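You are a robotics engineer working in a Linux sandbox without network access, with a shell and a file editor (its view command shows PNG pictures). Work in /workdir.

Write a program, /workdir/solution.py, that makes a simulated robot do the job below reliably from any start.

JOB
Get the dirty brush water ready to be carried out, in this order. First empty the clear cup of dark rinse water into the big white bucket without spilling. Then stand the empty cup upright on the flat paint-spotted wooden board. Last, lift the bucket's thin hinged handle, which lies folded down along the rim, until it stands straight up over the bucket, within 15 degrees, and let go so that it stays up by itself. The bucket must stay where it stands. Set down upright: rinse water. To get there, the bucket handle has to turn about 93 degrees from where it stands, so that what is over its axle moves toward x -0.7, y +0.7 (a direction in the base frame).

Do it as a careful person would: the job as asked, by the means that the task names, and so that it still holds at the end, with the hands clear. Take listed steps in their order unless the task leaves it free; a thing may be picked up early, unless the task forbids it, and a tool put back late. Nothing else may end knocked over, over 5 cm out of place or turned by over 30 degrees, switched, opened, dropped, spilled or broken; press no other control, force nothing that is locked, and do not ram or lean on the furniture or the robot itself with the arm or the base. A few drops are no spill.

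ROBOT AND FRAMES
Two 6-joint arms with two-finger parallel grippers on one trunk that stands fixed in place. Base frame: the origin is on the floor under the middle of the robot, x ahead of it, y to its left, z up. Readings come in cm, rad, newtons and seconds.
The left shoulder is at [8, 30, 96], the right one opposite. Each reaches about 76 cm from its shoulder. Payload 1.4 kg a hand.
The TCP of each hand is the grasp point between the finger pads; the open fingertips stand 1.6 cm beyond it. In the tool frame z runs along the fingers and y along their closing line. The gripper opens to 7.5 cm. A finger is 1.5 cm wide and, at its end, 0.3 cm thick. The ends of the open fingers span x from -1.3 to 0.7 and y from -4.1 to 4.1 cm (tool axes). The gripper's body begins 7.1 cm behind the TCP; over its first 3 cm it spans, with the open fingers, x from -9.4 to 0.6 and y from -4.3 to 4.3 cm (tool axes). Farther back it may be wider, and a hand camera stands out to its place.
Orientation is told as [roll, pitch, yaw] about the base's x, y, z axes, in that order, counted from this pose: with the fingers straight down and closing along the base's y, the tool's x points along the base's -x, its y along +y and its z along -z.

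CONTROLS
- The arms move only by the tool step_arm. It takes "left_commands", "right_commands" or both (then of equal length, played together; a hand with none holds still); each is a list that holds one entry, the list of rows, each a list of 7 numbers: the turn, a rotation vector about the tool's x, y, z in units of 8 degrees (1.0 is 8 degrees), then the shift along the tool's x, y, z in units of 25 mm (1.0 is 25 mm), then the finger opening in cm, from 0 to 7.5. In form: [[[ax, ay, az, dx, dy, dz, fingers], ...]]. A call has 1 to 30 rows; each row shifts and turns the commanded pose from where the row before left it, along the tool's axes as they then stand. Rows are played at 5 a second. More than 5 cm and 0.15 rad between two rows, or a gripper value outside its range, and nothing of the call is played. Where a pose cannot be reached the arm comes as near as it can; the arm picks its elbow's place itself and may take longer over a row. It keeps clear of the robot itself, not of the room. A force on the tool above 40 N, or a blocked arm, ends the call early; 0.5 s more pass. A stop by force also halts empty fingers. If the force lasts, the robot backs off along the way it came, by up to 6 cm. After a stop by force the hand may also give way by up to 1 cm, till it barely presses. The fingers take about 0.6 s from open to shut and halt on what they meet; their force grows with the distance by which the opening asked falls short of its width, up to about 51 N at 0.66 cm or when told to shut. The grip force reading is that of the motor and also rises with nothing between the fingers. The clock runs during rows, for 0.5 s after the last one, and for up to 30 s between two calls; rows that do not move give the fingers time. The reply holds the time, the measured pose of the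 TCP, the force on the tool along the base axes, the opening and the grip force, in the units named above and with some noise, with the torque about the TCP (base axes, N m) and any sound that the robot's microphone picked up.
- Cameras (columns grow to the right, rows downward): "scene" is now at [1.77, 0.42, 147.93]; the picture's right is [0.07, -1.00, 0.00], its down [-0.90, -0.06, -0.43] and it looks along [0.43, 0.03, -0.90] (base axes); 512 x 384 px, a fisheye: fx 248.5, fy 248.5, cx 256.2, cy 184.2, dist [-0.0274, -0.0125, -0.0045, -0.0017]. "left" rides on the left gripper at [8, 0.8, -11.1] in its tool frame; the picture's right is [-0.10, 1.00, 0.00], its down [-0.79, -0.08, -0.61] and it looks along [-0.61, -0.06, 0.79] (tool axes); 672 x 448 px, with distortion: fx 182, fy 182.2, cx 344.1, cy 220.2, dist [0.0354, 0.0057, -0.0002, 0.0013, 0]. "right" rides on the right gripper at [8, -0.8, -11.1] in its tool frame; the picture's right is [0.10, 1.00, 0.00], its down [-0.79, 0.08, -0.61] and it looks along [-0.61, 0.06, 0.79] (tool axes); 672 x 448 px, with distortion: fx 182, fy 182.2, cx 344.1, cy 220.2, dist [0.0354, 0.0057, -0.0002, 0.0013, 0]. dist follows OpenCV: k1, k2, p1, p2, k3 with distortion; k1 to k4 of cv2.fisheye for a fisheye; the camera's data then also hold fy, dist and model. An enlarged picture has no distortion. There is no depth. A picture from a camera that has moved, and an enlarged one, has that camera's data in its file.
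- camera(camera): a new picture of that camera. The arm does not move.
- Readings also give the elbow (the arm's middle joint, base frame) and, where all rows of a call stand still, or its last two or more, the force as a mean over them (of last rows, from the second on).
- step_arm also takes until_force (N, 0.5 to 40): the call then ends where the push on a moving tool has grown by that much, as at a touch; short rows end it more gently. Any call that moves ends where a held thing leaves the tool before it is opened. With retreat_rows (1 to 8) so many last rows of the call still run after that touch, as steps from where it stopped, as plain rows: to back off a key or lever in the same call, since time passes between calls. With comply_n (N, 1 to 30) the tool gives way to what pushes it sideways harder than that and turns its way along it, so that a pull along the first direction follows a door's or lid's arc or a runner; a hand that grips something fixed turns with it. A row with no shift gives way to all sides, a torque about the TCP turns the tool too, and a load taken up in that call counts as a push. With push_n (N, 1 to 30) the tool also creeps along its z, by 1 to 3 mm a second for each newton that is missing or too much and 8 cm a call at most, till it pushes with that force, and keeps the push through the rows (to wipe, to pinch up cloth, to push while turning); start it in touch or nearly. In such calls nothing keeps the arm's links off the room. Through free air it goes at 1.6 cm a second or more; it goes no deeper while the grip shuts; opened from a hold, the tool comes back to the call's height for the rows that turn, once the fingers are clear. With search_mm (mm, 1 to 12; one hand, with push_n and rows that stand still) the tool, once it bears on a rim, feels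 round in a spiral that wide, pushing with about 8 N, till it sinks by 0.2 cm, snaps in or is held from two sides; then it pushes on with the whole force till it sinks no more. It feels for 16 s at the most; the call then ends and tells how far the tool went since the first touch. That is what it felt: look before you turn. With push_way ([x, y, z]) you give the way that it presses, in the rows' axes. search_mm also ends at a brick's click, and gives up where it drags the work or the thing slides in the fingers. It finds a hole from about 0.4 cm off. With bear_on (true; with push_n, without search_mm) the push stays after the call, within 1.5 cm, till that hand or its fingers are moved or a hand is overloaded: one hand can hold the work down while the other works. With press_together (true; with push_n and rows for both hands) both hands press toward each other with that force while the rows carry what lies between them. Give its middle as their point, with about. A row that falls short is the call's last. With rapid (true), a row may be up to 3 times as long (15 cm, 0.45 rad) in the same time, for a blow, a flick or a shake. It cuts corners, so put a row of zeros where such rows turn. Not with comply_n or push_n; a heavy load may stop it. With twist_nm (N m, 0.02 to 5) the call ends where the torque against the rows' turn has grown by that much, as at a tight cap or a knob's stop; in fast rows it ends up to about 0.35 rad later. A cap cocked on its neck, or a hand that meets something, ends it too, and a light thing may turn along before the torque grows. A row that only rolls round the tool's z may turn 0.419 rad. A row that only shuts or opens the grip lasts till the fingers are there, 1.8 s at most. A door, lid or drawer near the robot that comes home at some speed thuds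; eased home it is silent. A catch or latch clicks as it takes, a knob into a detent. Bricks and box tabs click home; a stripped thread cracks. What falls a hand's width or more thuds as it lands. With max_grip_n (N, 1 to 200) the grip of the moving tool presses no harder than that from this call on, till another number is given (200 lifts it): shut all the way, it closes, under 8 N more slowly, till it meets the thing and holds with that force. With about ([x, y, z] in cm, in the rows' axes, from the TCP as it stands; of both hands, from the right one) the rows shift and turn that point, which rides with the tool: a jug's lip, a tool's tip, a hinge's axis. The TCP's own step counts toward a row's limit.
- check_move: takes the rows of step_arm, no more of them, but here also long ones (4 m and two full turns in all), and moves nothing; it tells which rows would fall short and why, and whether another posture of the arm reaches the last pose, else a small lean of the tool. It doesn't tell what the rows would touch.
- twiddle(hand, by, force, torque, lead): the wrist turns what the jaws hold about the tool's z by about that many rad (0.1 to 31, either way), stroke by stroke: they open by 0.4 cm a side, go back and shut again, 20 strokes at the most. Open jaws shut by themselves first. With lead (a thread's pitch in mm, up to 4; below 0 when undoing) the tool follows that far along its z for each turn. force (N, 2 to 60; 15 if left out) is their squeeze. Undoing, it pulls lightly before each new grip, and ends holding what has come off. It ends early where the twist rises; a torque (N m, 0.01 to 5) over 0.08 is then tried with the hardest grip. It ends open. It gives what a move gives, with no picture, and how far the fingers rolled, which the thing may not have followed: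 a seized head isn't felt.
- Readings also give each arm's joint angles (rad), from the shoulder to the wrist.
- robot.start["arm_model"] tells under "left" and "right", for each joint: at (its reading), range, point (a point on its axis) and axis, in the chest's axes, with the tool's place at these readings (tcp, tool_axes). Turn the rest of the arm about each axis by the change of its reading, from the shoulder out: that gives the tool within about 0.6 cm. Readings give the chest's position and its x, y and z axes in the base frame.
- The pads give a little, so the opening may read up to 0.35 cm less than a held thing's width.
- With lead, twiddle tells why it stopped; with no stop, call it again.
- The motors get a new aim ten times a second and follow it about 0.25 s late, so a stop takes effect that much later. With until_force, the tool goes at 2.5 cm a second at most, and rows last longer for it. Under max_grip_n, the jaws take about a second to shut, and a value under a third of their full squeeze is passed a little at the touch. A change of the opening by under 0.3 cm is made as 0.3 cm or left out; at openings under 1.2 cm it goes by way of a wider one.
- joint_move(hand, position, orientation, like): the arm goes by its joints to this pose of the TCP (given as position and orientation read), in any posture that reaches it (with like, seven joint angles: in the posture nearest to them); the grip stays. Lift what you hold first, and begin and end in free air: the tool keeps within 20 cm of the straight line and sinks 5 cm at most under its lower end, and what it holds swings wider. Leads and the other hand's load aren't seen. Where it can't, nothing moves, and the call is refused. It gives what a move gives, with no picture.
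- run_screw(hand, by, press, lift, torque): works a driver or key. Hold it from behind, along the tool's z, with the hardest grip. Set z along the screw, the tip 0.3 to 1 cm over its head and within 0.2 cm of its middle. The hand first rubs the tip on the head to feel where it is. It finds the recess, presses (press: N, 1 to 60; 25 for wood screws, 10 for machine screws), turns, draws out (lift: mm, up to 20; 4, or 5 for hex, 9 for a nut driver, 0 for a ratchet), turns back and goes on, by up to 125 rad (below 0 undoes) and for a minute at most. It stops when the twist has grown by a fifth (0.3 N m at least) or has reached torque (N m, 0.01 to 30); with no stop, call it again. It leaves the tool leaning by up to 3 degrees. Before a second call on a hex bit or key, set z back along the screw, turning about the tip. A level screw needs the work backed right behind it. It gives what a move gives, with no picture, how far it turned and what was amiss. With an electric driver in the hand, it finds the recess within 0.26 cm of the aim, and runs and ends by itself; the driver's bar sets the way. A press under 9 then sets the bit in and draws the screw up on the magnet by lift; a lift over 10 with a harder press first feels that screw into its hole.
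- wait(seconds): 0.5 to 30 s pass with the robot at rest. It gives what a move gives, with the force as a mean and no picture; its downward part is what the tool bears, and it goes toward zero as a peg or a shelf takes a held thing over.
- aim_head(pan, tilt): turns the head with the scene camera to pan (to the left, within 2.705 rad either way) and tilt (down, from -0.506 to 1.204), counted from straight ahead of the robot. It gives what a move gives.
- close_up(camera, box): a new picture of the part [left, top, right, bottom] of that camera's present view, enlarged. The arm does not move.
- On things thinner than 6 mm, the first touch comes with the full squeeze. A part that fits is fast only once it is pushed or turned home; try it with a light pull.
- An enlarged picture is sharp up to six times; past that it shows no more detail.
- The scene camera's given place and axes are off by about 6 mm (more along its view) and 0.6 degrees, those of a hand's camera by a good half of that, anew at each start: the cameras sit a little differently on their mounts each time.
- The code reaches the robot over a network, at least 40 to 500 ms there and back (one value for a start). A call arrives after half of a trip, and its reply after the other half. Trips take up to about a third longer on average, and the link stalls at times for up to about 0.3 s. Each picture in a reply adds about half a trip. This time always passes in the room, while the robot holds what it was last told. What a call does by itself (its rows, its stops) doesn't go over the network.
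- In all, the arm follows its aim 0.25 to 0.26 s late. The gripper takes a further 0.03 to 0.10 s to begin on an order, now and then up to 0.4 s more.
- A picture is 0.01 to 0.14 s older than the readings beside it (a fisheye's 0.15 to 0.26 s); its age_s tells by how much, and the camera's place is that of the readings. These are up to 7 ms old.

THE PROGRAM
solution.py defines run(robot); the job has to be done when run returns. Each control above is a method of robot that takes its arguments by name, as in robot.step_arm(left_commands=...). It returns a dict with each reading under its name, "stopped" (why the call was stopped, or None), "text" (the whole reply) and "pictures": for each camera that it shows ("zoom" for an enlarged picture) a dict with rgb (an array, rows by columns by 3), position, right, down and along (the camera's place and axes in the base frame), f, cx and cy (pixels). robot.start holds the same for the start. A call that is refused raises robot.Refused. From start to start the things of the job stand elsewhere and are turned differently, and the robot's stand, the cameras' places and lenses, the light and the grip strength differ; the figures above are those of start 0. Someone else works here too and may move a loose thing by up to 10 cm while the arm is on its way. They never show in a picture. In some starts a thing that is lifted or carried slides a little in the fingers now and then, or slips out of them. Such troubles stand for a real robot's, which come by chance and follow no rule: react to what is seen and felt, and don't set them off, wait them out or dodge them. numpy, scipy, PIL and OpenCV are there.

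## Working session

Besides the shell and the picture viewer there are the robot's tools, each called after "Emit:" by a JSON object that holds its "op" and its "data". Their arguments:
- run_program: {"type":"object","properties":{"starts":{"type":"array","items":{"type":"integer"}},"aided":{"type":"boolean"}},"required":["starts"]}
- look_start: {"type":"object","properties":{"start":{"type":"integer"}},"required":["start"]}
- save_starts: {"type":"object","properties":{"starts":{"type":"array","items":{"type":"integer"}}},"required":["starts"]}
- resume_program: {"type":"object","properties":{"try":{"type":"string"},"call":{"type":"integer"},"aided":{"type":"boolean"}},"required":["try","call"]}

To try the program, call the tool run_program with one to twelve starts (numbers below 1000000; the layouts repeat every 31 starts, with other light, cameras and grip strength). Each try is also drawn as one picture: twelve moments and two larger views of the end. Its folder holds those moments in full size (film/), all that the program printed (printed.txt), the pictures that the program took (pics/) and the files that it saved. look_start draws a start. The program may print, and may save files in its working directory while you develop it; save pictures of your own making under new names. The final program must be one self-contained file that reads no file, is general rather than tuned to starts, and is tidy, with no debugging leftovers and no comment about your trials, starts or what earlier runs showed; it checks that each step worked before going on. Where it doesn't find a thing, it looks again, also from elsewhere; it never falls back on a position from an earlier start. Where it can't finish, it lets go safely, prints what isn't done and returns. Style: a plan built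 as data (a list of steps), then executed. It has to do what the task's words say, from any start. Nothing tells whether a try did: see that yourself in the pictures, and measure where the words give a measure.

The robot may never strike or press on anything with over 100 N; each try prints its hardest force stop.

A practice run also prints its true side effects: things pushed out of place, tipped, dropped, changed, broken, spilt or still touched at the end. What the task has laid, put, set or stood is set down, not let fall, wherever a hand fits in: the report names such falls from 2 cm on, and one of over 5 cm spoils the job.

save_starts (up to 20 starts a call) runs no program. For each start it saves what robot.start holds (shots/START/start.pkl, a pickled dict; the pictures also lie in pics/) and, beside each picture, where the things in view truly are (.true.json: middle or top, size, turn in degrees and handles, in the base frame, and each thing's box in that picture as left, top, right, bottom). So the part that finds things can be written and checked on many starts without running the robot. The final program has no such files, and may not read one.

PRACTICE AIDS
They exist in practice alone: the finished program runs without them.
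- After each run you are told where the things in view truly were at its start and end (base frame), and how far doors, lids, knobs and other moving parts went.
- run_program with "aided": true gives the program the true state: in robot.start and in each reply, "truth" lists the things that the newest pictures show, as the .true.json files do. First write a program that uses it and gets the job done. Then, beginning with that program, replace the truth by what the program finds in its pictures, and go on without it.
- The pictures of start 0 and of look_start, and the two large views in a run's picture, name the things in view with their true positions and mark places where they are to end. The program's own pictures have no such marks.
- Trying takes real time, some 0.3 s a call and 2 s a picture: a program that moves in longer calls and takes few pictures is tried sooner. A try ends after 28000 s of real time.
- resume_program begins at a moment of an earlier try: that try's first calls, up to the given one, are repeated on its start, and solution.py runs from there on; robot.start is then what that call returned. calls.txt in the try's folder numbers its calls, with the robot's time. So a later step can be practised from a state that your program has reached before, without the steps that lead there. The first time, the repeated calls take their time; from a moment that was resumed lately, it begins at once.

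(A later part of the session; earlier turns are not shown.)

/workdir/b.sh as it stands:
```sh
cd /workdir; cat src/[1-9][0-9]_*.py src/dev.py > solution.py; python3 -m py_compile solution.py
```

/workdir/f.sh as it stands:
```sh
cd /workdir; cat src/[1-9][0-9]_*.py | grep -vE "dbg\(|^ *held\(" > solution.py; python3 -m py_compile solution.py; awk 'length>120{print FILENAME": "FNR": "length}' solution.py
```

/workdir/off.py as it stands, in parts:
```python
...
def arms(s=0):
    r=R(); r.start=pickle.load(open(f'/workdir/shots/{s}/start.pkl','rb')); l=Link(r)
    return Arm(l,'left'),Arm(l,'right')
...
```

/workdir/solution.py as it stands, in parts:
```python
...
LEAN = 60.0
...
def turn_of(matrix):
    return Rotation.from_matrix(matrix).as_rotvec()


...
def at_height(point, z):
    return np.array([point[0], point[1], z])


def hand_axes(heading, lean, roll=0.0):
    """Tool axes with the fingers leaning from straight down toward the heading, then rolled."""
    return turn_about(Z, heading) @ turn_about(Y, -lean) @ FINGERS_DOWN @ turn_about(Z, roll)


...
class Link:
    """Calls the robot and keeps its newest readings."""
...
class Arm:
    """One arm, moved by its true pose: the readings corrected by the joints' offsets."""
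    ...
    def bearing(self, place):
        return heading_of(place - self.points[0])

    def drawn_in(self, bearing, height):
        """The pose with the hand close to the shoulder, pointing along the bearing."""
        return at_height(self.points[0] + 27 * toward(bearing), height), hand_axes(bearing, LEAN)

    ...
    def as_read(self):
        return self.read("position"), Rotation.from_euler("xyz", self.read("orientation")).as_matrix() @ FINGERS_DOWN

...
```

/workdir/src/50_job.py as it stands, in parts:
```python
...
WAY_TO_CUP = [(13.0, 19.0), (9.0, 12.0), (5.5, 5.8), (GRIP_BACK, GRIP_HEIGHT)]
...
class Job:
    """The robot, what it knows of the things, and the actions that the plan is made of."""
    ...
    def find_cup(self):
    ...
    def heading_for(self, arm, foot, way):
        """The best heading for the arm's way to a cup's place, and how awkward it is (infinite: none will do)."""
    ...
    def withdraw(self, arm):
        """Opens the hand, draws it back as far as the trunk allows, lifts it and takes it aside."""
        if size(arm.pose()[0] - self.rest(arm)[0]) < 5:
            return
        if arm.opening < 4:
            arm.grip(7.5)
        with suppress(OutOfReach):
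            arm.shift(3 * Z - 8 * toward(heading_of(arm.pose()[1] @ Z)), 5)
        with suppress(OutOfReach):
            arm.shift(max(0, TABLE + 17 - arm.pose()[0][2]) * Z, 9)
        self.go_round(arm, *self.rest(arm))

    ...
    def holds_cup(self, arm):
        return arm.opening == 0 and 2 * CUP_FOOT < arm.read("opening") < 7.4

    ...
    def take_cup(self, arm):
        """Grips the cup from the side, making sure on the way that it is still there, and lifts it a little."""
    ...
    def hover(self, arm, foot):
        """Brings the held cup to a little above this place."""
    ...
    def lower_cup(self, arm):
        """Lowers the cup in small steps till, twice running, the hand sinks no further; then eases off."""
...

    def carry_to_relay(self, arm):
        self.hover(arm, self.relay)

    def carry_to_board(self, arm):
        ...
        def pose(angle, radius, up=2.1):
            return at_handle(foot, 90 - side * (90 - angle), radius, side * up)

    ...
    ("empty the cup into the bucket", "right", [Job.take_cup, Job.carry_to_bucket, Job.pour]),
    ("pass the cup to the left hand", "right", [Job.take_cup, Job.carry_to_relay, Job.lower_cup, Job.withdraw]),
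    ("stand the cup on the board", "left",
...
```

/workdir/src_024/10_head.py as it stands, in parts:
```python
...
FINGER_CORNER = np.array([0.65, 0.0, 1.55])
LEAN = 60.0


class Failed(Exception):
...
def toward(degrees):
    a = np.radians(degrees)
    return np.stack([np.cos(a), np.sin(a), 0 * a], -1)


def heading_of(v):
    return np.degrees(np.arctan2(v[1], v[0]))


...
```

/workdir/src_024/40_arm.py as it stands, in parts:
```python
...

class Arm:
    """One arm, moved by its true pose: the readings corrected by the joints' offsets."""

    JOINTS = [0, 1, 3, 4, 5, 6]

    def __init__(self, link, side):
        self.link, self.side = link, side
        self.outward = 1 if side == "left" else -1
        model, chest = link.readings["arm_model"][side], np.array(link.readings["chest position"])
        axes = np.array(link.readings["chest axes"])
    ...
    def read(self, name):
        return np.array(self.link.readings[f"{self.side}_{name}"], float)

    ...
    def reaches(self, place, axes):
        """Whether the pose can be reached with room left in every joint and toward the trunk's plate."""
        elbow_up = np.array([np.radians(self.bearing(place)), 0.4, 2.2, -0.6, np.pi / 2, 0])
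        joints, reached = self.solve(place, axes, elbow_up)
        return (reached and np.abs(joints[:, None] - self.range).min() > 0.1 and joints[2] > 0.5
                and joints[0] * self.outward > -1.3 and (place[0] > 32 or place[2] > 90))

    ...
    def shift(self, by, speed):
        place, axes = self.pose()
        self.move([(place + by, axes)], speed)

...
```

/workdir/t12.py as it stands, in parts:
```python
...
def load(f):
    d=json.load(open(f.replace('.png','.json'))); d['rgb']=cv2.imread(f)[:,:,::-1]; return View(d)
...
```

View /workdir/runs/027_start119/film.png

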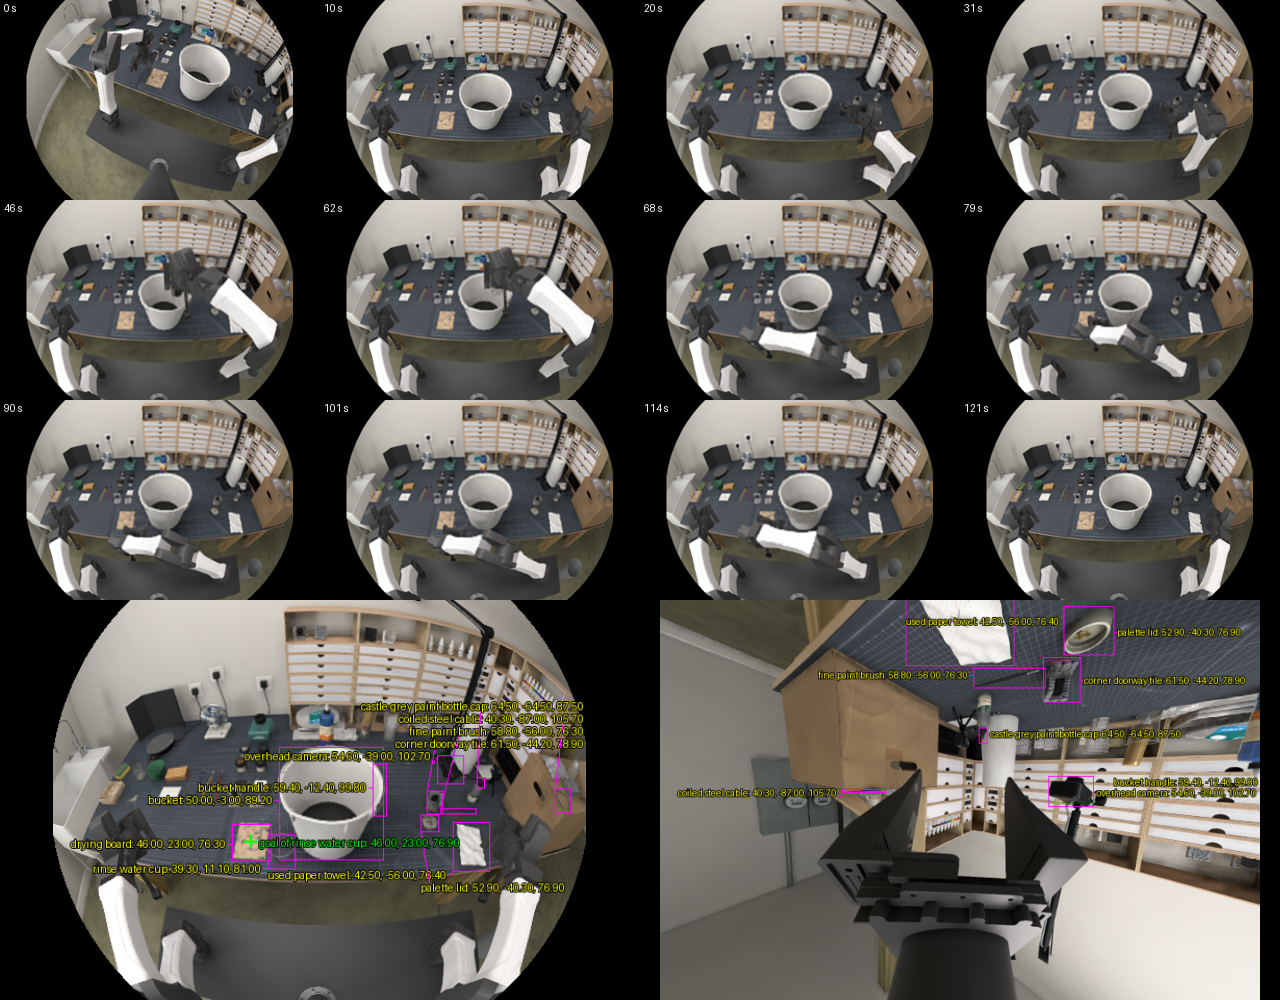

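```bash
cd /workdir && sh f.sh && cat >> solution.py <<'EOF'

def run(robot):
    link = Link(robot)
    for side, y, heads in (("right", 12, (-20, -6, 10, 30)), ("left", 12, (0, -15, -30, -50)), ("right", -33, (-15, 0, 30))):
        arm = Arm(link, side)
        p, A = arm.as_read()
        def ok(goal, axes):
            rows, last = [], (p, A)
            for step in (arm.drawn_in(arm.bearing(goal), 102), (at_height(goal + 9 * X, 96), axes), (goal + 9 * X, axes), (goal, axes)):
                rows.append([float(v) for v in [*np.degrees(turn_of(last[1].T @ step[1])) / 8, *(step[0] - last[0]) @ last[1] / 2.5, 7.5]]); last = step
            t = robot.check_move(**{side + "_commands": [rows]})["text"]
            return "row 4" not in t, t
        for h in heads:
            out = []
            for z in (80, 82, 84, 86, 88, 90, 92):
                lo, hi = 24.0, 36.0
                for _ in range(6):
                    m = (lo + hi) / 2
                    good, t = ok(np.array([m, y, z]), hand_axes(h, LEAN))
                    if good: hi = m
                    else: lo = m; why = t
                out.append(round(hi, 1))
            print(side, y, h, out)
    print(why[:300])
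EOF
```

```text
(no output)
```

Emit:
{"op": "run_program", "data": {"starts": [119], "aided": true}}

```text
start 119: the program ran to its end; ended at 153 s after 462 calls; force stops 0; side effects: none; picture: runs/029_start119/film.png
truly, at the start (base frame, cm): rinse water cup middle [51.6, -30.3, 81.0], turned -125.0 degrees; bucket middle [50.0, -3.0, 89.2], turned 45.0 degrees; drying board middle [46.0, 23.0, 76.3], turned 0.0 degrees; bucket handle middle [59.4, -12.4, 99.8], turned to 93.0 degrees (shut 93.0, open -93.0); used paper towel middle [42.5, -56.0, 76.4], its own corners [[51.8, -52.1, 76.9], [35.2, -49.5, 76.0], [33.3, -60.1, 76.4], [49.8, -62.6, 76.3]], 100% lying open; single doorway tile middle [63.0, 32.5, 78.9], turned -90.0 degrees; grey floor tile middle [63.0, 24.0, 76.4], turned -85.0 degrees; palette lid middle [52.9, -40.3, 76.9], turned -90.0 degrees; fine paint brush middle [58.8, -56.0, 76.3], turned 86.0 degrees; overhead camera middle [54.6, -39.0, 102.7], turned to -35.0 degrees (shut -35.0, open 35.0); primed floor tile middle [71.5, 32.0, 76.4], turned -89.0 degrees; bare floor tile middle [71.5, 24.0, 76.3], turned -93.0 degrees; corner doorway tile middle [61.5, -44.2, 78.9], turned 160.0 degrees; castle grey paint bottle cap middle [64.5, -64.5, 87.5], turned -150.0 degrees; castle grey paint bottle middle [64.5, -64.5, 81.2], turned -150.0 degrees; earth stone paint bottle cap middle [77.8, 11.4, 87.0], turned -98.0 degrees
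truly, at the end (base frame, cm): rinse water cup middle [51.6, -30.3, 81.0], turned -125.0 degrees; bucket middle [50.0, -3.0, 89.2], turned 45.0 degrees; drying board middle [46.0, 23.0, 76.3], turned 0.0 degrees; bucket handle middle [59.4, -12.4, 99.8], turned to 93.0 degrees (shut 93.0, open -93.0); used paper towel middle [42.5, -56.0, 76.4], its own corners [[51.8, -52.1, 76.9], [35.2, -49.5, 76.0], [33.3, -60.1, 76.4], [49.8, -62.6, 76.3]], 100% lying open; single doorway tile middle [63.0, 32.5, 78.9], turned -90.0 degrees; grey floor tile middle [63.0, 24.0, 76.4], turned -85.0 degrees; palette lid middle [52.9, -40.3, 76.9], turned -90.0 degrees; fine paint brush middle [58.8, -56.0, 76.3], turned 86.0 degrees; overhead camera middle [54.6, -39.0, 102.7], turned to -35.0 degrees (shut -35.0, open 35.0); primed floor tile middle [71.5, 32.0, 76.4], turned -89.0 degrees; bare floor tile middle [71.5, 24.0, 76.3], turned -93.0 degrees; corner doorway tile middle [61.5, -44.2, 78.9], turned 160.0 degrees; castle grey paint bottle cap middle [64.5, -64.5, 87.5], turned -150.0 degrees; castle grey paint bottle middle [64.5, -64.5, 81.2], turned -150.0 degrees; earth stone paint bottle cap middle [77.8, 11.4, 87.0], turned -98.0 degrees
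truly, parts that move: bucket handle turns from 93 (shut) to -93 (open) degrees: 93 at the start, 93 to 93 on the way, 93 at the end; overhead camera turns from -35 (shut) to 35 (open) degrees: -35 at the start, -35 to -35 on the way, -35 at the end
right 12 -20 [31.7, 31.7, 31.7, 31.7, 31.3, 24.2, 27.4]
right 12 -6 [32.4, 32.2, 32.2, 32.2, 31.9, 24.2, 24.2]
right 12 10 [32.1, 32.2, 32.2, 32.2, 31.9, 24.2, 24.2]
right 12 30 [30.2, 30.4, 30.4, 30.6, 30.0, 24.2, 24.2]
left 12 0 [32.1, 32.1, 32.1, 31.9, 31.7, 24.2, 24.2]
left 12 -15 [31.5, 31.7, 31.7, 31.9, 31.5, 24.2, 24.2]
left 12 -30 [30.0, 30.0, 30.0, 30.0, 29.6, 24.2, 24.2]
left 12 -50 [27.6, 26.8, 26.4, 26.6, 26.1, 24.2, 24.2]
right -33 -15 [34.1, 33.9, 33.0, 32.4, 32.1, 26.1, 26.4]
right -33 0 [34.3, 34.1, 33.2, 32.6, 32.2, 26.1, 25.5]
right -33 30 [30.0, 30.0, 30.0, 30.2, 29.6, 24.2, 24.2]
right hand would fall short: row 4 (row 4: the arm would meet the robot's body; short by 0.5 cm and 0.0 rad; no clear posture reaches the last pose from here; it does with the tool turned by [-0.175, 0.122, -0.157] rad about the base axes)
```

```bash
cd /workdir && python3 - <<'EOF'
p='src/40_arm.py'; s=open(p).read()
s=s.replace('''class Arm:
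''','''def room_behind(place, axes):
    """How far a hand in this pose may draw back till its wrist comes close to the trunk's plate."""
    wrist = place - WRIST * axes[:, 2]
    return wrist[0] - PLATE_FRONT if wrist[2] < PLATE_TOP else np.inf


class Arm:
''').replace("and (place[0] > 32 or place[2] > 90))","and room_behind(place, axes) > 0)")
open(p,'w').write(s)
p='src/10_head.py'; s=open(p).read()
s=s.replace("LEAN = 60.0\n","LEAN = 60.0\nWRIST, PLATE_FRONT, PLATE_TOP = 18.5, 17.4, 99.5  # the wrist, so far behind the TCP, keeps ahead of or above these\n")
open(p,'w').write(s)
p='src/50_job.py'; s=open(p).read()
s=s.replace('''        with suppress(OutOfReach):
            arm.shift(3 * Z - 8 * toward(heading_of(arm.pose()[1] @ Z)), 5)
''','''        with suppress(OutOfReach):
            arm.shift(3 * Z - min(8, room_behind(*arm.as_read())) * toward(heading_of(arm.pose()[1] @ Z)), 5)
''')
s=s.replace('''    def carry_to_relay(self, arm):
        self.hover(arm, self.relay)
''','''    def pass_cup(self, arm):
        """Stands the cup where the left hand gets at it, unless it stands there already."""
        if self.holds_cup(arm) or self.heading_for(self.arms["left"], self.find_cup(), WAY_TO_CUP)[0] is None:
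            self.take_cup(arm)
            self.hover(arm, self.relay)
            self.lower_cup(arm)
''').replace("[Job.take_cup, Job.carry_to_relay, Job.lower_cup, Job.withdraw]","[Job.pass_cup, Job.withdraw]")
open(p,'w').write(s)
EOF
sh f.sh; cat > t25.py <<'EOF'
import pickle,sys,importlib,numpy as np
class R: start=pickle.load(open('/workdir/shots/103/start.pkl','rb'))
M=[importlib.import_module(m) for m in ('final_026','solution')]
J=[m.Job(R) for m in M]
for b in ((50,-3),(60,2)):
    print(b)
    for dx in range(-4,-17,-2):
        line=''
        for m,j in zip(M,J):
            j.bucket=np.array([*b,76.])
            for dy in range(25,4,-4):
                if np.hypot(dx,dy)<15.3: line+='    B'; continue
                h,c=j.heading_for(j.arms['left'],j.bucket+[dx,dy,0],m.WAY_TO_CUP)
                line+='    .' if h is None else f'{h:5.0f}'
            line+='   |'
        print(f'{dx:4d}',line)
EOF
time python3 t25.py; for d in runs/02[0-3]_*; do grep -B2 "cup has moved" $d/dbg.txt 2>/dev/null | grep see_cup | tail -1 | sed 's/  */ /g' | cut -c1-120 | sed "s|^|$d |"; done
```

```text
(50, -3)
  -4   -11  -17  -46    B    B    B   |  -11  -17  -46    B    B    B   |
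  -6   -12  -18  -31    B    B    B   |  -12  -18  -31    B    B    B   |
  -8   -21  -18  -24    B    B    B   |  -21  -18  -24    B    B    B   |
 -10   -37  -35  -33  -38    B    B   |  -37  -35  -33  -38    B    B   |
 -12   -54  -53  -51  -56    B    B   |  -46  -45  -43  -40    B    B   |
 -14     .  -70  -68  -66  -71    B   |  -47  -54  -52  -50  -47    B   |
 -16     .    .  -78  -84  -81    .   |  -56  -55  -62  -60  -49  -53   |
(60, 2)
  -4    -3   -8  -44    B    B    B   |   -3   -8  -44    B    B    B   |
  -6    -4   -8  -29    B    B    B   |   -4   -8  -29    B    B    B   |
  -8    -4   -9  -13    B    B    B   |   -4   -9  -13    B    B    B   |
 -10    -4   -9  -14  -43    B    B   |   -4   -9  -14  -43    B    B   |
 -12    -4   -9  -15  -20    B    B   |   -4   -9  -15  -20    B    B   |
 -14    -4  -10  -15  -21  -25    B   |   -4  -10  -15  -21  -25    B   |
 -16    -5  -10  -16  -22  -27  -31   |   -5  -10  -16  -22  -27  -31   |
runs/022_start29 [77 86s] see_cup [46.44 11.1 76. ] 0.47 T:cup c=[46.6, 11.4, 81.0] t=0 y=177.0
real	0m2.031s
user	0m2.117s
sys	0m0.060s
```

Emit:
{"op": "run_program", "data": {"starts": [119,121,132,136,150,152]}}

```text
start 119: the program ran to its end; ended at 195 s after 138 calls; force stops 0; side effects: none; picture: runs/030_start119/film.png
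truly, at the start (base frame, cm): rinse water cup middle [51.6, -30.3, 81.0], turned -125.0 degrees; bucket middle [50.0, -3.0, 89.2], turned 45.0 degrees; drying board middle [46.0, 23.0, 76.3], turned 0.0 degrees; bucket handle middle [59.4, -12.4, 99.8], turned to 93.0 degrees (shut 93.0, open -93.0); used paper towel middle [42.5, -56.0, 76.4], its own corners [[51.8, -52.1, 76.9], [35.2, -49.5, 76.0], [33.3, -60.1, 76.4], [49.8, -62.6, 76.3]], 100% lying open; single doorway tile middle [63.0, 32.5, 78.9], turned -90.0 degrees; grey floor tile middle [63.0, 24.0, 76.4], turned -85.0 degrees; palette lid middle [52.9, -40.3, 76.9], turned -90.0 degrees; fine paint brush middle [58.8, -56.0, 76.3], turned 86.0 degrees; overhead camera middle [54.6, -39.0, 102.7], turned to -35.0 degrees (shut -35.0, open 35.0); primed floor tile middle [71.5, 32.0, 76.4], turned -89.0 degrees; bare floor tile middle [71.5, 24.0, 76.3], turned -93.0 degrees; corner doorway tile middle [61.5, -44.2, 78.9], turned 160.0 degrees; castle grey paint bottle cap middle [64.5, -64.5, 87.5], turned -150.0 degrees; castle grey paint bottle middle [64.5, -64.5, 81.2], turned -150.0 degrees; earth stone paint bottle cap middle [77.8, 11.4, 87.0], turned -98.0 degrees
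truly, at the end (base frame, cm): rinse water cup middle [45.6, 22.8, 81.6], turned -102.0 degrees; bucket middle [50.0, -3.0, 89.2], turned 45.0 degrees; drying board middle [46.0, 23.0, 76.3], turned 0.0 degrees; bucket handle middle [50.0, -3.0, 113.8], turned to 0.2 degrees (shut 93.0, open -93.0); overhead camera middle [54.6, -39.0, 102.7], turned to -35.0 degrees (shut -35.0, open 35.0); used paper towel middle [42.5, -56.0, 76.4], its own corners [[51.8, -52.1, 76.9], [35.2, -49.5, 76.0], [33.3, -60.1, 76.4], [49.8, -62.6, 76.3]], 100% lying open; palette lid middle [52.9, -40.3, 76.9], turned -90.0 degrees; fine paint brush middle [58.8, -56.0, 76.3], turned 86.0 degrees; corner doorway tile middle [61.5, -44.2, 78.9], turned 160.0 degrees; coiled steel cable middle [40.3, -87.0, 105.7]; castle grey paint bottle cap middle [64.5, -64.5, 87.5], turned -150.0 degrees
truly, parts that move: bucket handle turns from 93 (shut) to -93 (open) degrees: 93 at the start, 0.2 to 93 on the way, 0.2 at the end; overhead camera turns from -35 (shut) to 35 (open) degrees: -35 at the start, -35 to -35 on the way, -35 at the end; overhead camera record key slides from 0 (shut) to 2 (open) mm: -0 at the start, -0 to -0 on the way, -0 at the end

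start 121: the program ran to its end; ended at 164 s after 161 calls; force stops 0; side effects: none; picture: runs/030_start121/film.png
truly, at the start (base frame, cm): rinse water cup middle [41.5, -35.3, 81.0], turned -174.0 degrees; bucket middle [50.0, -3.0, 89.2], turned 45.0 degrees; drying board middle [46.0, 23.0, 76.3], turned 0.0 degrees; bucket handle middle [59.4, -12.4, 99.8], turned to 93.0 degrees (shut 93.0, open -93.0); palette lid middle [52.9, -40.3, 76.9], turned -90.0 degrees; single doorway tile middle [63.0, 32.5, 78.9], turned -90.0 degrees; grey floor tile middle [63.0, 24.0, 76.4], turned -85.0 degrees; used paper towel middle [42.5, -56.0, 76.4], its own corners [[51.8, -52.1, 76.9], [35.2, -49.5, 76.0], [33.3, -60.1, 76.4], [49.8, -62.6, 76.3]], 100% lying open; fine paint brush middle [58.8, -56.0, 76.3], turned 86.0 degrees; primed floor tile middle [71.5, 32.0, 76.4], turned -89.0 degrees; bare floor tile middle [71.5, 24.0, 76.3], turned -93.0 degrees; red basecoat brush middle [71.5, 41.8, 76.4], turned 5.0 degrees; castle grey paint bottle cap middle [64.5, -64.5, 87.5], turned -150.0 degrees; brown paint pot lid middle [81.5, 33.8, 79.9], turned -90.0 degrees; black ink pot lid middle [81.5, 25.0, 79.9], turned -90.0 degrees; castle grey paint bottle middle [64.5, -64.5, 81.2], turned -150.0 degrees
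truly, at the end (base frame, cm): rinse water cup middle [46.5, 22.4, 81.6], turned -137.0 degrees; bucket middle [50.0, -3.0, 89.2], turned 45.0 degrees; drying board middle [46.0, 23.0, 76.3], turned 0.0 degrees; bucket handle middle [50.1, -3.1, 113.8], turned to 0.8 degrees (shut 93.0, open -93.0); overhead camera middle [54.6, -39.0, 102.7], turned to -35.0 degrees (shut -35.0, open 35.0); used paper towel middle [42.5, -56.0, 76.4], its own corners [[51.8, -52.1, 76.9], [35.2, -49.5, 76.0], [33.3, -60.1, 76.4], [49.8, -62.6, 76.3]], 100% lying open; palette lid middle [52.9, -40.3, 76.9], turned -90.0 degrees; corner doorway tile middle [61.5, -44.2, 78.9], turned 160.0 degrees; fine paint brush middle [58.8, -56.0, 76.3], turned 86.0 degrees; coiled steel cable middle [40.3, -87.0, 105.7]; castle grey paint bottle cap middle [64.5, -64.5, 87.5], turned -150.0 degrees; single doorway tile middle [63.0, 32.5, 78.9], turned -90.0 degrees
truly, parts that move: bucket handle turns from 93 (shut) to -93 (open) degrees: 93 at the start, 0.8 to 93 on the way, 0.8 at the end; overhead camera turns from -35 (shut) to 35 (open) degrees: -35 at the start, -35 to -35 on the way, -35 at the end; overhead camera record key slides from 0 (shut) to 2 (open) mm: -0 at the start, -0 to -0 on the way, -0 at the end
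stand the cup on the board: the cup has moved

start 132: the program ran to its end; ended at 143 s after 131 calls; force stops 0; side effects: none; picture: runs/030_start132/film.png
truly, at the start (base frame, cm): rinse water cup middle [55.0, -24.7, 81.0], turned -93.0 degrees; bucket middle [50.0, 2.0, 89.2], turned 45.0 degrees; drying board middle [46.0, 28.0, 76.3], turned 0.0 degrees; bucket handle middle [59.4, -7.4, 99.8], turned to 93.0 degrees (shut 93.0, open -93.0); palette lid middle [52.9, -35.3, 76.9], turned -90.0 degrees; grey floor tile middle [63.0, 29.0, 76.4], turned -85.0 degrees; used paper towel middle [42.5, -51.0, 76.4], its own corners [[51.8, -47.1, 76.9], [35.2, -44.5, 76.0], [33.3, -55.1, 76.4], [49.8, -57.6, 76.3]], 100% lying open; single doorway tile middle [63.0, 37.5, 78.9], turned -90.0 degrees; overhead camera middle [54.6, -34.0, 102.7], turned to -35.0 degrees (shut -35.0, open 35.0); bare floor tile middle [71.5, 29.0, 76.3], turned -93.0 degrees; corner doorway tile middle [61.5, -39.2, 78.9], turned 160.0 degrees; primed floor tile middle [71.5, 37.0, 76.4], turned -89.0 degrees; fine paint brush middle [58.8, -51.0, 76.3], turned 86.0 degrees; black ink pot lid middle [81.5, 30.0, 79.9], turned -90.0 degrees; black ink pot middle [81.5, 30.0, 78.0], turned -90.0 degrees; brown paint pot lid middle [81.5, 38.8, 79.9], turned -90.0 degrees
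truly, at the end (base frame, cm): rinse water cup middle [47.8, 27.0, 81.6], turned -52.0 degrees; bucket middle [50.0, 2.0, 89.2], turned 45.0 degrees; drying board middle [46.8, 27.9, 76.3], turned 0.0 degrees; bucket handle middle [50.0, 2.0, 113.8], turned to 0.0 degrees (shut 93.0, open -93.0); overhead camera middle [54.6, -34.0, 102.7], turned to -35.0 degrees (shut -35.0, open 35.0); used paper towel middle [42.5, -51.0, 76.4], its own corners [[51.8, -47.1, 76.9], [35.2, -44.5, 76.0], [33.3, -55.1, 76.4], [49.8, -57.6, 76.3]], 100% lying open; palette lid middle [52.9, -35.3, 76.9], turned -90.0 degrees; coiled steel cable middle [40.3, -82.0, 105.7]; fine paint brush middle [58.8, -51.0, 76.3], turned 86.0 degrees; corner doorway tile middle [61.5, -39.2, 78.9], turned 160.0 degrees; castle grey paint bottle cap middle [64.5, -59.5, 87.5], turned -150.0 degrees; single doorway tile middle [63.0, 37.5, 78.9], turned -90.0 degrees; grey floor tile middle [63.0, 29.0, 76.4], turned -85.0 degrees; castle grey paint bottle middle [64.5, -59.5, 81.2], turned -150.0 degrees
truly, parts that move: bucket handle turns from 93 (shut) to -93 (open) degrees: 93 at the start, 0 to 93 on the way, 0 at the end; overhead camera turns from -35 (shut) to 35 (open) degrees: -35 at the start, -35 to -35 on the way, -35 at the end; overhead camera record key slides from 0 (shut) to 2 (open) mm: -0 at the start, -0 to -0 on the way, -0 at the end

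start 136: the program ran to its end; ended at 162 s after 138 calls; force stops 0; side effects: none; picture: runs/030_start136/film.png
truly, at the start (base frame, cm): rinse water cup middle [44.7, -29.3, 81.0], turned 1.0 degrees; bucket middle [50.0, 2.0, 89.2], turned 45.0 degrees; drying board middle [46.0, 28.0, 76.3], turned 0.0 degrees; bucket handle middle [59.4, -7.4, 99.8], turned to 93.0 degrees (shut 93.0, open -93.0); used paper towel middle [42.5, -51.0, 76.4], its own corners [[51.8, -47.1, 76.9], [35.2, -44.5, 76.0], [33.3, -55.1, 76.4], [49.8, -57.6, 76.3]], 100% lying open; grey floor tile middle [63.0, 29.0, 76.4], turned -85.0 degrees; single doorway tile middle [63.0, 37.5, 78.9], turned -90.0 degrees; fine paint brush middle [58.8, -51.0, 76.3], turned 86.0 degrees; palette lid middle [52.9, -35.3, 76.9], turned -90.0 degrees; castle grey paint bottle cap middle [64.5, -59.5, 87.5], turned -150.0 degrees; overhead camera middle [54.6, -34.0, 102.7], turned to -35.0 degrees (shut -35.0, open 35.0); coiled steel cable middle [40.3, -82.0, 105.7]; castle grey paint bottle middle [64.5, -59.5, 81.2], turned -150.0 degrees; bare floor tile middle [71.5, 29.0, 76.3], turned -93.0 degrees; primed floor tile middle [71.5, 37.0, 76.4], turned -89.0 degrees; corner doorway tile middle [61.5, -39.2, 78.9], turned 160.0 degrees
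truly, at the end (base frame, cm): rinse water cup middle [46.6, 27.2, 81.6], turned 28.0 degrees; bucket middle [50.0, 2.0, 89.2], turned 45.0 degrees; drying board middle [46.0, 28.0, 76.3], turned 0.0 degrees; bucket handle middle [49.8, 2.2, 113.8], turned to -1.2 degrees (shut 93.0, open -93.0); overhead camera middle [54.6, -34.0, 102.7], turned to -35.0 degrees (shut -35.0, open 35.0); used paper towel middle [42.5, -51.0, 76.4], its own corners [[51.8, -47.1, 76.9], [35.2, -44.5, 76.0], [33.3, -55.1, 76.4], [49.8, -57.6, 76.3]], 100% lying open; palette lid middle [52.9, -35.3, 76.9], turned -90.0 degrees; coiled steel cable middle [40.3, -82.0, 105.7]; fine paint brush middle [58.8, -51.0, 76.3], turned 86.0 degrees; corner doorway tile middle [61.5, -39.2, 78.9], turned 160.0 degrees; castle grey paint bottle cap middle [64.5, -59.5, 87.5], turned -150.0 degrees; single doorway tile middle [63.0, 37.5, 78.9], turned -90.0 degrees; castle grey paint bottle middle [64.5, -59.5, 81.2], turned -150.0 degrees
truly, parts that move: bucket handle turns from 93 (shut) to -93 (open) degrees: 93 at the start, -1.2 to 93 on the way, -1.2 at the end; overhead camera turns from -35 (shut) to 35 (open) degrees: -35 at the start, -35 to -35 on the way, -35 at the end; overhead camera record key slides from 0 (shut) to 2 (open) mm: -0 at the start, -0 to -0 on the way, -0 at the end

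start 150: the program ran to its end; ended at 154 s after 140 calls; force stops 0; side effects: none; picture: runs/030_start150/film.png
truly, at the start (base frame, cm): rinse water cup middle [51.6, -30.3, 81.0], turned -125.0 degrees; bucket middle [50.0, -3.0, 89.2], turned 45.0 degrees; drying board middle [46.0, 23.0, 76.3], turned 0.0 degrees; bucket handle middle [59.4, -12.4, 99.8], turned to 93.0 degrees (shut 93.0, open -93.0); used paper towel middle [42.5, -56.0, 76.4], its own corners [[51.8, -52.1, 76.9], [35.2, -49.5, 76.0], [33.3, -60.1, 76.4], [49.8, -62.6, 76.3]], 100% lying open; single doorway tile middle [63.0, 32.5, 78.9], turned -90.0 degrees; grey floor tile middle [63.0, 24.0, 76.4], turned -85.0 degrees; palette lid middle [52.9, -40.3, 76.9], turned -90.0 degrees; fine paint brush middle [58.8, -56.0, 76.3], turned 86.0 degrees; overhead camera middle [54.6, -39.0, 102.7], turned to -35.0 degrees (shut -35.0, open 35.0); primed floor tile middle [71.5, 32.0, 76.4], turned -89.0 degrees; bare floor tile middle [71.5, 24.0, 76.3], turned -93.0 degrees; corner doorway tile middle [61.5, -44.2, 78.9], turned 160.0 degrees; castle grey paint bottle cap middle [64.5, -64.5, 87.5], turned -150.0 degrees; castle grey paint bottle middle [64.5, -64.5, 81.2], turned -150.0 degrees; coiled steel cable middle [40.3, -87.0, 105.7]
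truly, at the end (base frame, cm): rinse water cup middle [45.6, 23.1, 81.6], turned -109.0 degrees; bucket middle [50.0, -3.0, 89.2], turned 45.0 degrees; drying board middle [46.0, 23.0, 76.3], turned 0.0 degrees; bucket handle middle [50.2, -3.2, 113.8], turned to 1.2 degrees (shut 93.0, open -93.0); overhead camera middle [54.6, -39.0, 102.7], turned to -35.0 degrees (shut -35.0, open 35.0); used paper towel middle [42.5, -56.0, 76.4], its own corners [[51.8, -52.1, 76.9], [35.2, -49.5, 76.0], [33.3, -60.1, 76.4], [49.8, -62.6, 76.3]], 100% lying open; palette lid middle [52.9, -40.3, 76.9], turned -90.0 degrees; corner doorway tile middle [61.5, -44.2, 78.9], turned 160.0 degrees; fine paint brush middle [58.8, -56.0, 76.3], turned 86.0 degrees; coiled steel cable middle [40.3, -87.0, 105.7]; castle grey paint bottle cap middle [64.5, -64.5, 87.5], turned -150.0 degrees; single doorway tile middle [63.0, 32.5, 78.9], turned -90.0 degrees
truly, parts that move: bucket handle turns from 93 (shut) to -93 (open) degrees: 93 at the start, 1.2 to 93 on the way, 1.2 at the end; overhead camera turns from -35 (shut) to 35 (open) degrees: -35 at the start, -35 to -35 on the way, -35 at the end; overhead camera record key slides from 0 (shut) to 2 (open) mm: -0 at the start, -0 to -0 on the way, -0 at the end

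start 152: the program ran to its end; ended at 211 s after 139 calls; force stops 0; side effects: none; picture: runs/030_start152/film.png
truly, at the start (base frame, cm): rinse water cup middle [41.5, -35.3, 81.0], turned -174.0 degrees; bucket middle [50.0, -3.0, 89.2], turned 45.0 degrees; drying board middle [46.0, 23.0, 76.3], turned 0.0 degrees; bucket handle middle [59.4, -12.4, 99.8], turned to 93.0 degrees (shut 93.0, open -93.0); palette lid middle [52.9, -40.3, 76.9], turned -90.0 degrees; single doorway tile middle [63.0, 32.5, 78.9], turned -90.0 degrees; grey floor tile middle [63.0, 24.0, 76.4], turned -85.0 degrees; used paper towel middle [42.5, -56.0, 76.4], its own corners [[51.8, -52.1, 76.9], [35.2, -49.5, 76.0], [33.3, -60.1, 76.4], [49.8, -62.6, 76.3]], 100% lying open; primed floor tile middle [71.5, 32.0, 76.4], turned -89.0 degrees; fine paint brush middle [58.8, -56.0, 76.3], turned 86.0 degrees; bare floor tile middle [71.5, 24.0, 76.3], turned -93.0 degrees; red basecoat brush middle [71.5, 41.8, 76.4], turned 5.0 degrees; earth stone paint bottle cap middle [77.8, 11.4, 87.0], turned -98.0 degrees; castle grey paint bottle cap middle [64.5, -64.5, 87.5], turned -150.0 degrees; brown paint pot lid middle [81.5, 33.8, 79.9], turned -90.0 degrees; black ink pot lid middle [81.5, 25.0, 79.9], turned -90.0 degrees
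truly, at the end (base frame, cm): rinse water cup middle [46.9, 23.0, 81.6], turned -136.0 degrees; bucket middle [50.1, -3.2, 89.2], turned 45.0 degrees; drying board middle [46.0, 23.0, 76.3], turned 0.0 degrees; bucket handle middle [49.8, -3.0, 113.8], turned to -1.4 degrees (shut 93.0, open -93.0); overhead camera middle [54.6, -39.0, 102.7], turned to -35.0 degrees (shut -35.0, open 35.0); used paper towel middle [42.5, -56.0, 76.4], its own corners [[51.8, -52.1, 76.9], [35.2, -49.5, 76.0], [33.3, -60.1, 76.4], [49.8, -62.6, 76.3]], 100% lying open; palette lid middle [52.9, -40.3, 76.9], turned -90.0 degrees; corner doorway tile middle [61.5, -44.2, 78.9], turned 160.0 degrees; fine paint brush middle [58.8, -56.0, 76.3], turned 86.0 degrees; coiled steel cable middle [40.3, -87.0, 105.7]; castle grey paint bottle cap middle [64.5, -64.5, 87.5], turned -150.0 degrees; single doorway tile middle [63.0, 32.5, 78.9], turned -90.0 degrees
truly, parts that move: bucket handle turns from 93 (shut) to -93 (open) degrees: 93 at the start, -2.4 to 93 on the way, -1.4 at the end; overhead camera turns from -35 (shut) to 35 (open) degrees: -35 at the start, -35 to -35 on the way, -35 at the end; overhead camera record key slides from 0 (shut) to 2 (open) mm: -0 at the start, -0 to -0 on the way, -0 at the end
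```

```bash
cd /workdir && cp solution.py final_030.py && sh b.sh
```

```text
(no output)
```

Emit:
{"op": "run_program", "data": {"starts": [132,120], "aided": true}}

```text
start 132: the program ran to its end; ended at 145 s after 140 calls; force stops 0; side effects: none; picture: runs/031_start132/film.png
truly, at the start (base frame, cm): rinse water cup middle [55.0, -24.7, 81.0], turned -93.0 degrees; bucket middle [50.0, 2.0, 89.2], turned 45.0 degrees; drying board middle [46.0, 28.0, 76.3], turned 0.0 degrees; bucket handle middle [59.4, -7.4, 99.8], turned to 93.0 degrees (shut 93.0, open -93.0); palette lid middle [52.9, -35.3, 76.9], turned -90.0 degrees; grey floor tile middle [63.0, 29.0, 76.4], turned -85.0 degrees; used paper towel middle [42.5, -51.0, 76.4], its own corners [[51.8, -47.1, 76.9], [35.2, -44.5, 76.0], [33.3, -55.1, 76.4], [49.8, -57.6, 76.3]], 100% lying open; single doorway tile middle [63.0, 37.5, 78.9], turned -90.0 degrees; overhead camera middle [54.6, -34.0, 102.7], turned to -35.0 degrees (shut -35.0, open 35.0); bare floor tile middle [71.5, 29.0, 76.3], turned -93.0 degrees; corner doorway tile middle [61.5, -39.2, 78.9], turned 160.0 degrees; primed floor tile middle [71.5, 37.0, 76.4], turned -89.0 degrees; fine paint brush middle [58.8, -51.0, 76.3], turned 86.0 degrees; black ink pot lid middle [81.5, 30.0, 79.9], turned -90.0 degrees; black ink pot middle [81.5, 30.0, 78.0], turned -90.0 degrees; brown paint pot lid middle [81.5, 38.8, 79.9], turned -90.0 degrees
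truly, at the end (base frame, cm): rinse water cup middle [47.0, 26.3, 81.6], turned -85.0 degrees; bucket middle [50.0, 2.0, 89.2], turned 45.0 degrees; drying board middle [46.0, 28.0, 76.3], turned 0.0 degrees; bucket handle middle [50.0, 2.0, 113.8], turned to 0.2 degrees (shut 93.0, open -93.0); overhead camera middle [54.6, -34.0, 102.7], turned to -35.0 degrees (shut -35.0, open 35.0); used paper towel middle [42.5, -51.0, 76.4], its own corners [[51.8, -47.1, 76.9], [35.2, -44.5, 76.0], [33.3, -55.1, 76.4], [49.8, -57.6, 76.3]], 100% lying open; palette lid middle [52.9, -35.3, 76.9], turned -90.0 degrees; coiled steel cable middle [40.3, -82.0, 105.7]; fine paint brush middle [58.8, -51.0, 76.3], turned 86.0 degrees; corner doorway tile middle [61.5, -39.2, 78.9], turned 160.0 degrees; castle grey paint bottle cap middle [64.5, -59.5, 87.5], turned -150.0 degrees; single doorway tile middle [63.0, 37.5, 78.9], turned -90.0 degrees; grey floor tile middle [63.0, 29.0, 76.4], turned -85.0 degrees; castle grey paint bottle middle [64.5, -59.5, 81.2], turned -150.0 degrees
truly, parts that move: bucket handle turns from 93 (shut) to -93 (open) degrees: 93 at the start, 0.2 to 93 on the way, 0.2 at the end; overhead camera turns from -35 (shut) to 35 (open) degrees: -35 at the start, -35 to -35 on the way, -35 at the end; overhead camera record key slides from 0 (shut) to 2 (open) mm: -0 at the start, -0 to -0 on the way, -0 at the end

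start 120: the program ran to its end; ended at 181 s after 169 calls; force stops 0; side effects: none; picture: runs/031_start120/film.png
truly, at the start (base frame, cm): rinse water cup middle [46.2, -26.4, 81.0], turned -3.0 degrees; bucket middle [60.0, 2.0, 89.2], turned 45.0 degrees; drying board middle [56.0, 28.0, 76.3], turned 0.0 degrees; bucket handle middle [69.4, -7.4, 99.8], turned to 93.0 degrees (shut 93.0, open -93.0); palette lid middle [62.9, -35.3, 76.9], turned -90.0 degrees; used paper towel middle [52.5, -51.0, 76.4], its own corners [[61.8, -47.1, 76.9], [45.2, -44.5, 76.0], [43.3, -55.1, 76.4], [59.8, -57.6, 76.3]], 100% lying open; overhead camera middle [64.6, -34.0, 102.7], turned to -35.0 degrees (shut -35.0, open 35.0); corner doorway tile middle [71.5, -39.2, 78.9], turned 160.0 degrees; grey floor tile middle [73.0, 29.0, 76.4], turned -85.0 degrees; single doorway tile middle [73.0, 37.5, 78.9], turned -90.0 degrees; fine paint brush middle [68.8, -51.0, 76.3], turned 86.0 degrees; bare floor tile middle [81.5, 29.0, 76.3], turned -93.0 degrees; primed floor tile middle [81.5, 37.0, 76.4], turned -89.0 degrees
truly, at the end (base frame, cm): rinse water cup middle [56.5, 27.4, 81.6], turned 26.0 degrees; bucket middle [60.0, 2.0, 89.2], turned 45.0 degrees; drying board middle [56.0, 28.0, 76.3], turned 0.0 degrees; bucket handle middle [59.8, 2.2, 113.8], turned to -0.9 degrees (shut 93.0, open -93.0); used paper towel middle [52.5, -51.0, 76.4], its own corners [[61.8, -47.1, 76.9], [45.2, -44.5, 76.0], [43.3, -55.1, 76.4], [59.8, -57.6, 76.3]], 100% lying open; overhead camera middle [64.6, -34.0, 102.7], turned to -35.0 degrees (shut -35.0, open 35.0); coiled steel cable middle [50.3, -82.0, 105.7]; palette lid middle [62.9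, -35.3, 76.9], turned -90.0 degrees
truly, parts that move: bucket handle turns from 93 (shut) to -93 (open) degrees: 93 at the start, -0.9 to 93 on the way, -0.9 at the end; overhead camera turns from -35 (shut) to 35 (open) degrees: -35 at the start, -35 to -35 on the way, -35 at the end; overhead camera record key slides from 0 (shut) to 2 (open) mm: -0 at the start, -0 to -0 on the way, -0 at the end
stand the cup on the board: the cup has moved
```

```bash
cd /workdir && sh f.sh; for s in 132 120; do sed -n '/== carry_to_board/,/== check_cup/p' runs/031_start$s/dbg.txt | sed 's/ q \[[^]]*\] */ /; s/  */ /g; s/\[ /[/g' | cut -c1-160; echo; done
```

```text
[87 88s] == carry_to_board left
[88 90s] l 6 p [45.9, 25.88, 89.07] F [-3.6, 0.0, 0.5] g 6.69 8.4 
[89 91s] l 1 p [46.2, 26.23, 88.71] F [-2.3, -0.2, -0.8] g 6.69 8.6 
[90 91s] see_cup [44.16 26.66 79.84] 0.27 T:cup c=[45.9, 26.3, 85.0] t=0 y=-85.0
[90 91s] held [0.15 -0.02 -0.57] 6.69 [44.71 26.65 85.41]
[91 91s] see_board [45.97 28.07 76.6 ] 0.52 T:board c=[46.0, 28.0, 76.3] t=0 y=0.0
[91 91s] == lower_cup left
[92 92s] l 1 p [46.26, 26.26, 88.16] F [-2.1, -0.5, 3.3] g 6.69 8.1 
[93 93s] l 1 p [46.48, 26.38, 87.66] F [-0.1, -1.0, 2.4] g 6.69 8.6 
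[94 94s] l 1 p [46.63, 26.31, 87.01] F [-0.6, -1.1, 2.2] g 6.69 8.4 
[95 95s] l 1 p [46.7, 26.32, 86.33] F [-0.7, -0.2, 4.9] g 6.69 8.5 
[96 95s] l 1 p [46.75, 26.29, 85.47] F [-0.1, -1.6, 0.9] g 6.69 8.1 
[97 96s] l 1 p [47.03, 26.34, 85.21] F [-0.1, -1.0, 4.3] g 6.69 8.8 
[98 97s] l 1 p [47.36, 26.3, 85.25] F [-0.7, -1.1, 4.3] g 6.69 8.6 
[99 98s] l 2 p [47.33, 26.26, 85.35] F [1.2, 0.8, -2.1] g 6.69 8.1 
[100 98s] see_cup [45.03 26.72 76.62] 0.26 T:cup c=[47.0, 26.3, 81.6] t=0 y=-85.0
[100 98s] held [-0.08 0.01 -0.41] 6.69 [45.63 26.7 82.05]
[100 98s] == withdraw left
[101 99s] l 2 p [46.98, 26.3, 84.83] F [1.0, -0.6, -1.9] g 7.5 0.1 
[102 102s] l 9 p [38.71, 26.66, 87.29] F [3.0, 1.4, 0.6] g 7.5 0.1 
[103 103s] l 5 p [37.79, 26.8, 95.63] F [-1.6, 0.5, -3.7] g 7.5 0.1 
[104 106s] l 10 p [28.53, 45.36, 104.96] F [0.5, -0.6, -3.3] g 7.5 0.1 
[104 106s] == check_cup left

[107 111s] == carry_to_board left
[108 115s] l 16 p [48.77, 27.68, 93.99] F [-7.0, 0.6, 0.0] g 6.69 8.6 
[109 117s] l 5 p [56.03, 27.25, 87.98] F [-6.1, 0.4, 1.1] g 6.69 8.2 
[110 117s] see_cup [54.74 27.52 80.96] 0.23 T:cup c=[55.4, 27.4, 85.6] t=0 y=28.0
[110 117s] held [0.3 -0.11 0.21] 6.69 [55.15 27.62 85.74]
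[111 117s] see_board [55.43 28.36 76.6 ] 0.76 T:board c=[56.0, 28.0, 76.3] t=0 y=0.0
[111 117s] == lower_cup left
[112 118s] l 1 p [56.16, 27.23, 87.39] F [-3.4, 0.9, 1.8] g 6.69 7.8 
[113 119s] l 1 p [56.34, 27.23, 86.96] F [-0.7, 0.2, 1.4] g 6.69 8.3 
[114 120s] l 1 p [56.47, 27.2, 86.46] F [0.0, 0.8, 2.0] g 6.69 8.1 
[115 121s] l 1 p [56.51, 27.14, 85.79] F [-3.4, 0.8, 3.1] g 6.69 8.0 
[116 121s] l 1 p [56.58, 27.15, 85.31] F [-1.4, -0.3, 3.3] g 6.69 8.0 
[117 122s] l 1 p [56.7, 27.22, 84.51] F [-1.6, 0.7, 3.6] g 6.69 8.1 
[118 123s] l 1 p [56.69, 27.16, 83.98] F [-0.6, 0.2, 2.1] g 6.69 7.8 
[119 124s] l 1 p [57.02, 27.15, 83.94] F [-0.3, 0.0, 3.1] g 6.69 8.6 
[120 125s] l 1 p [57.39, 27.1, 83.95] F [-2.7, 1.4, 7.0] g 6.69 8.2 
[121 126s] l 2 p [57.41, 27.1, 84.06] F [-0.1, 0.0, 0.0] g 6.69 8.3 
[122 126s] see_cup [55.8 27.48 76.3 ] 0.26 T:cup c=[56.5, 27.3, 81.7] t=1 y=27.0
[122 126s] held [-0.23 -0.01 -0.43] 6.69 [56.43 27.49 81.76]
[122 126s] == withdraw left
[123 127s] l 2 p [56.92, 27.16, 83.4] F [0.5, 0.9, 0.8] g 7.5 0.1 
[124 130s] l 9 p [48.42, 27.56, 85.15] F [4.0, 0.6, -3.0] g 7.5 0.0 
[125 132s] l 6 p [47.81, 27.53, 94.99] F [1.5, -0.1, -3.3] g 7.5 0.1 
[126 135s] l 12 p [28.51, 45.28, 103.84] F [-0.4, 0.5, 2.2] g 7.5 0.0 
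[126 135s] == check_cup left
```

```bash
cd /workdir && cmp solution.py final_030.py
```

```text
(no output)
```

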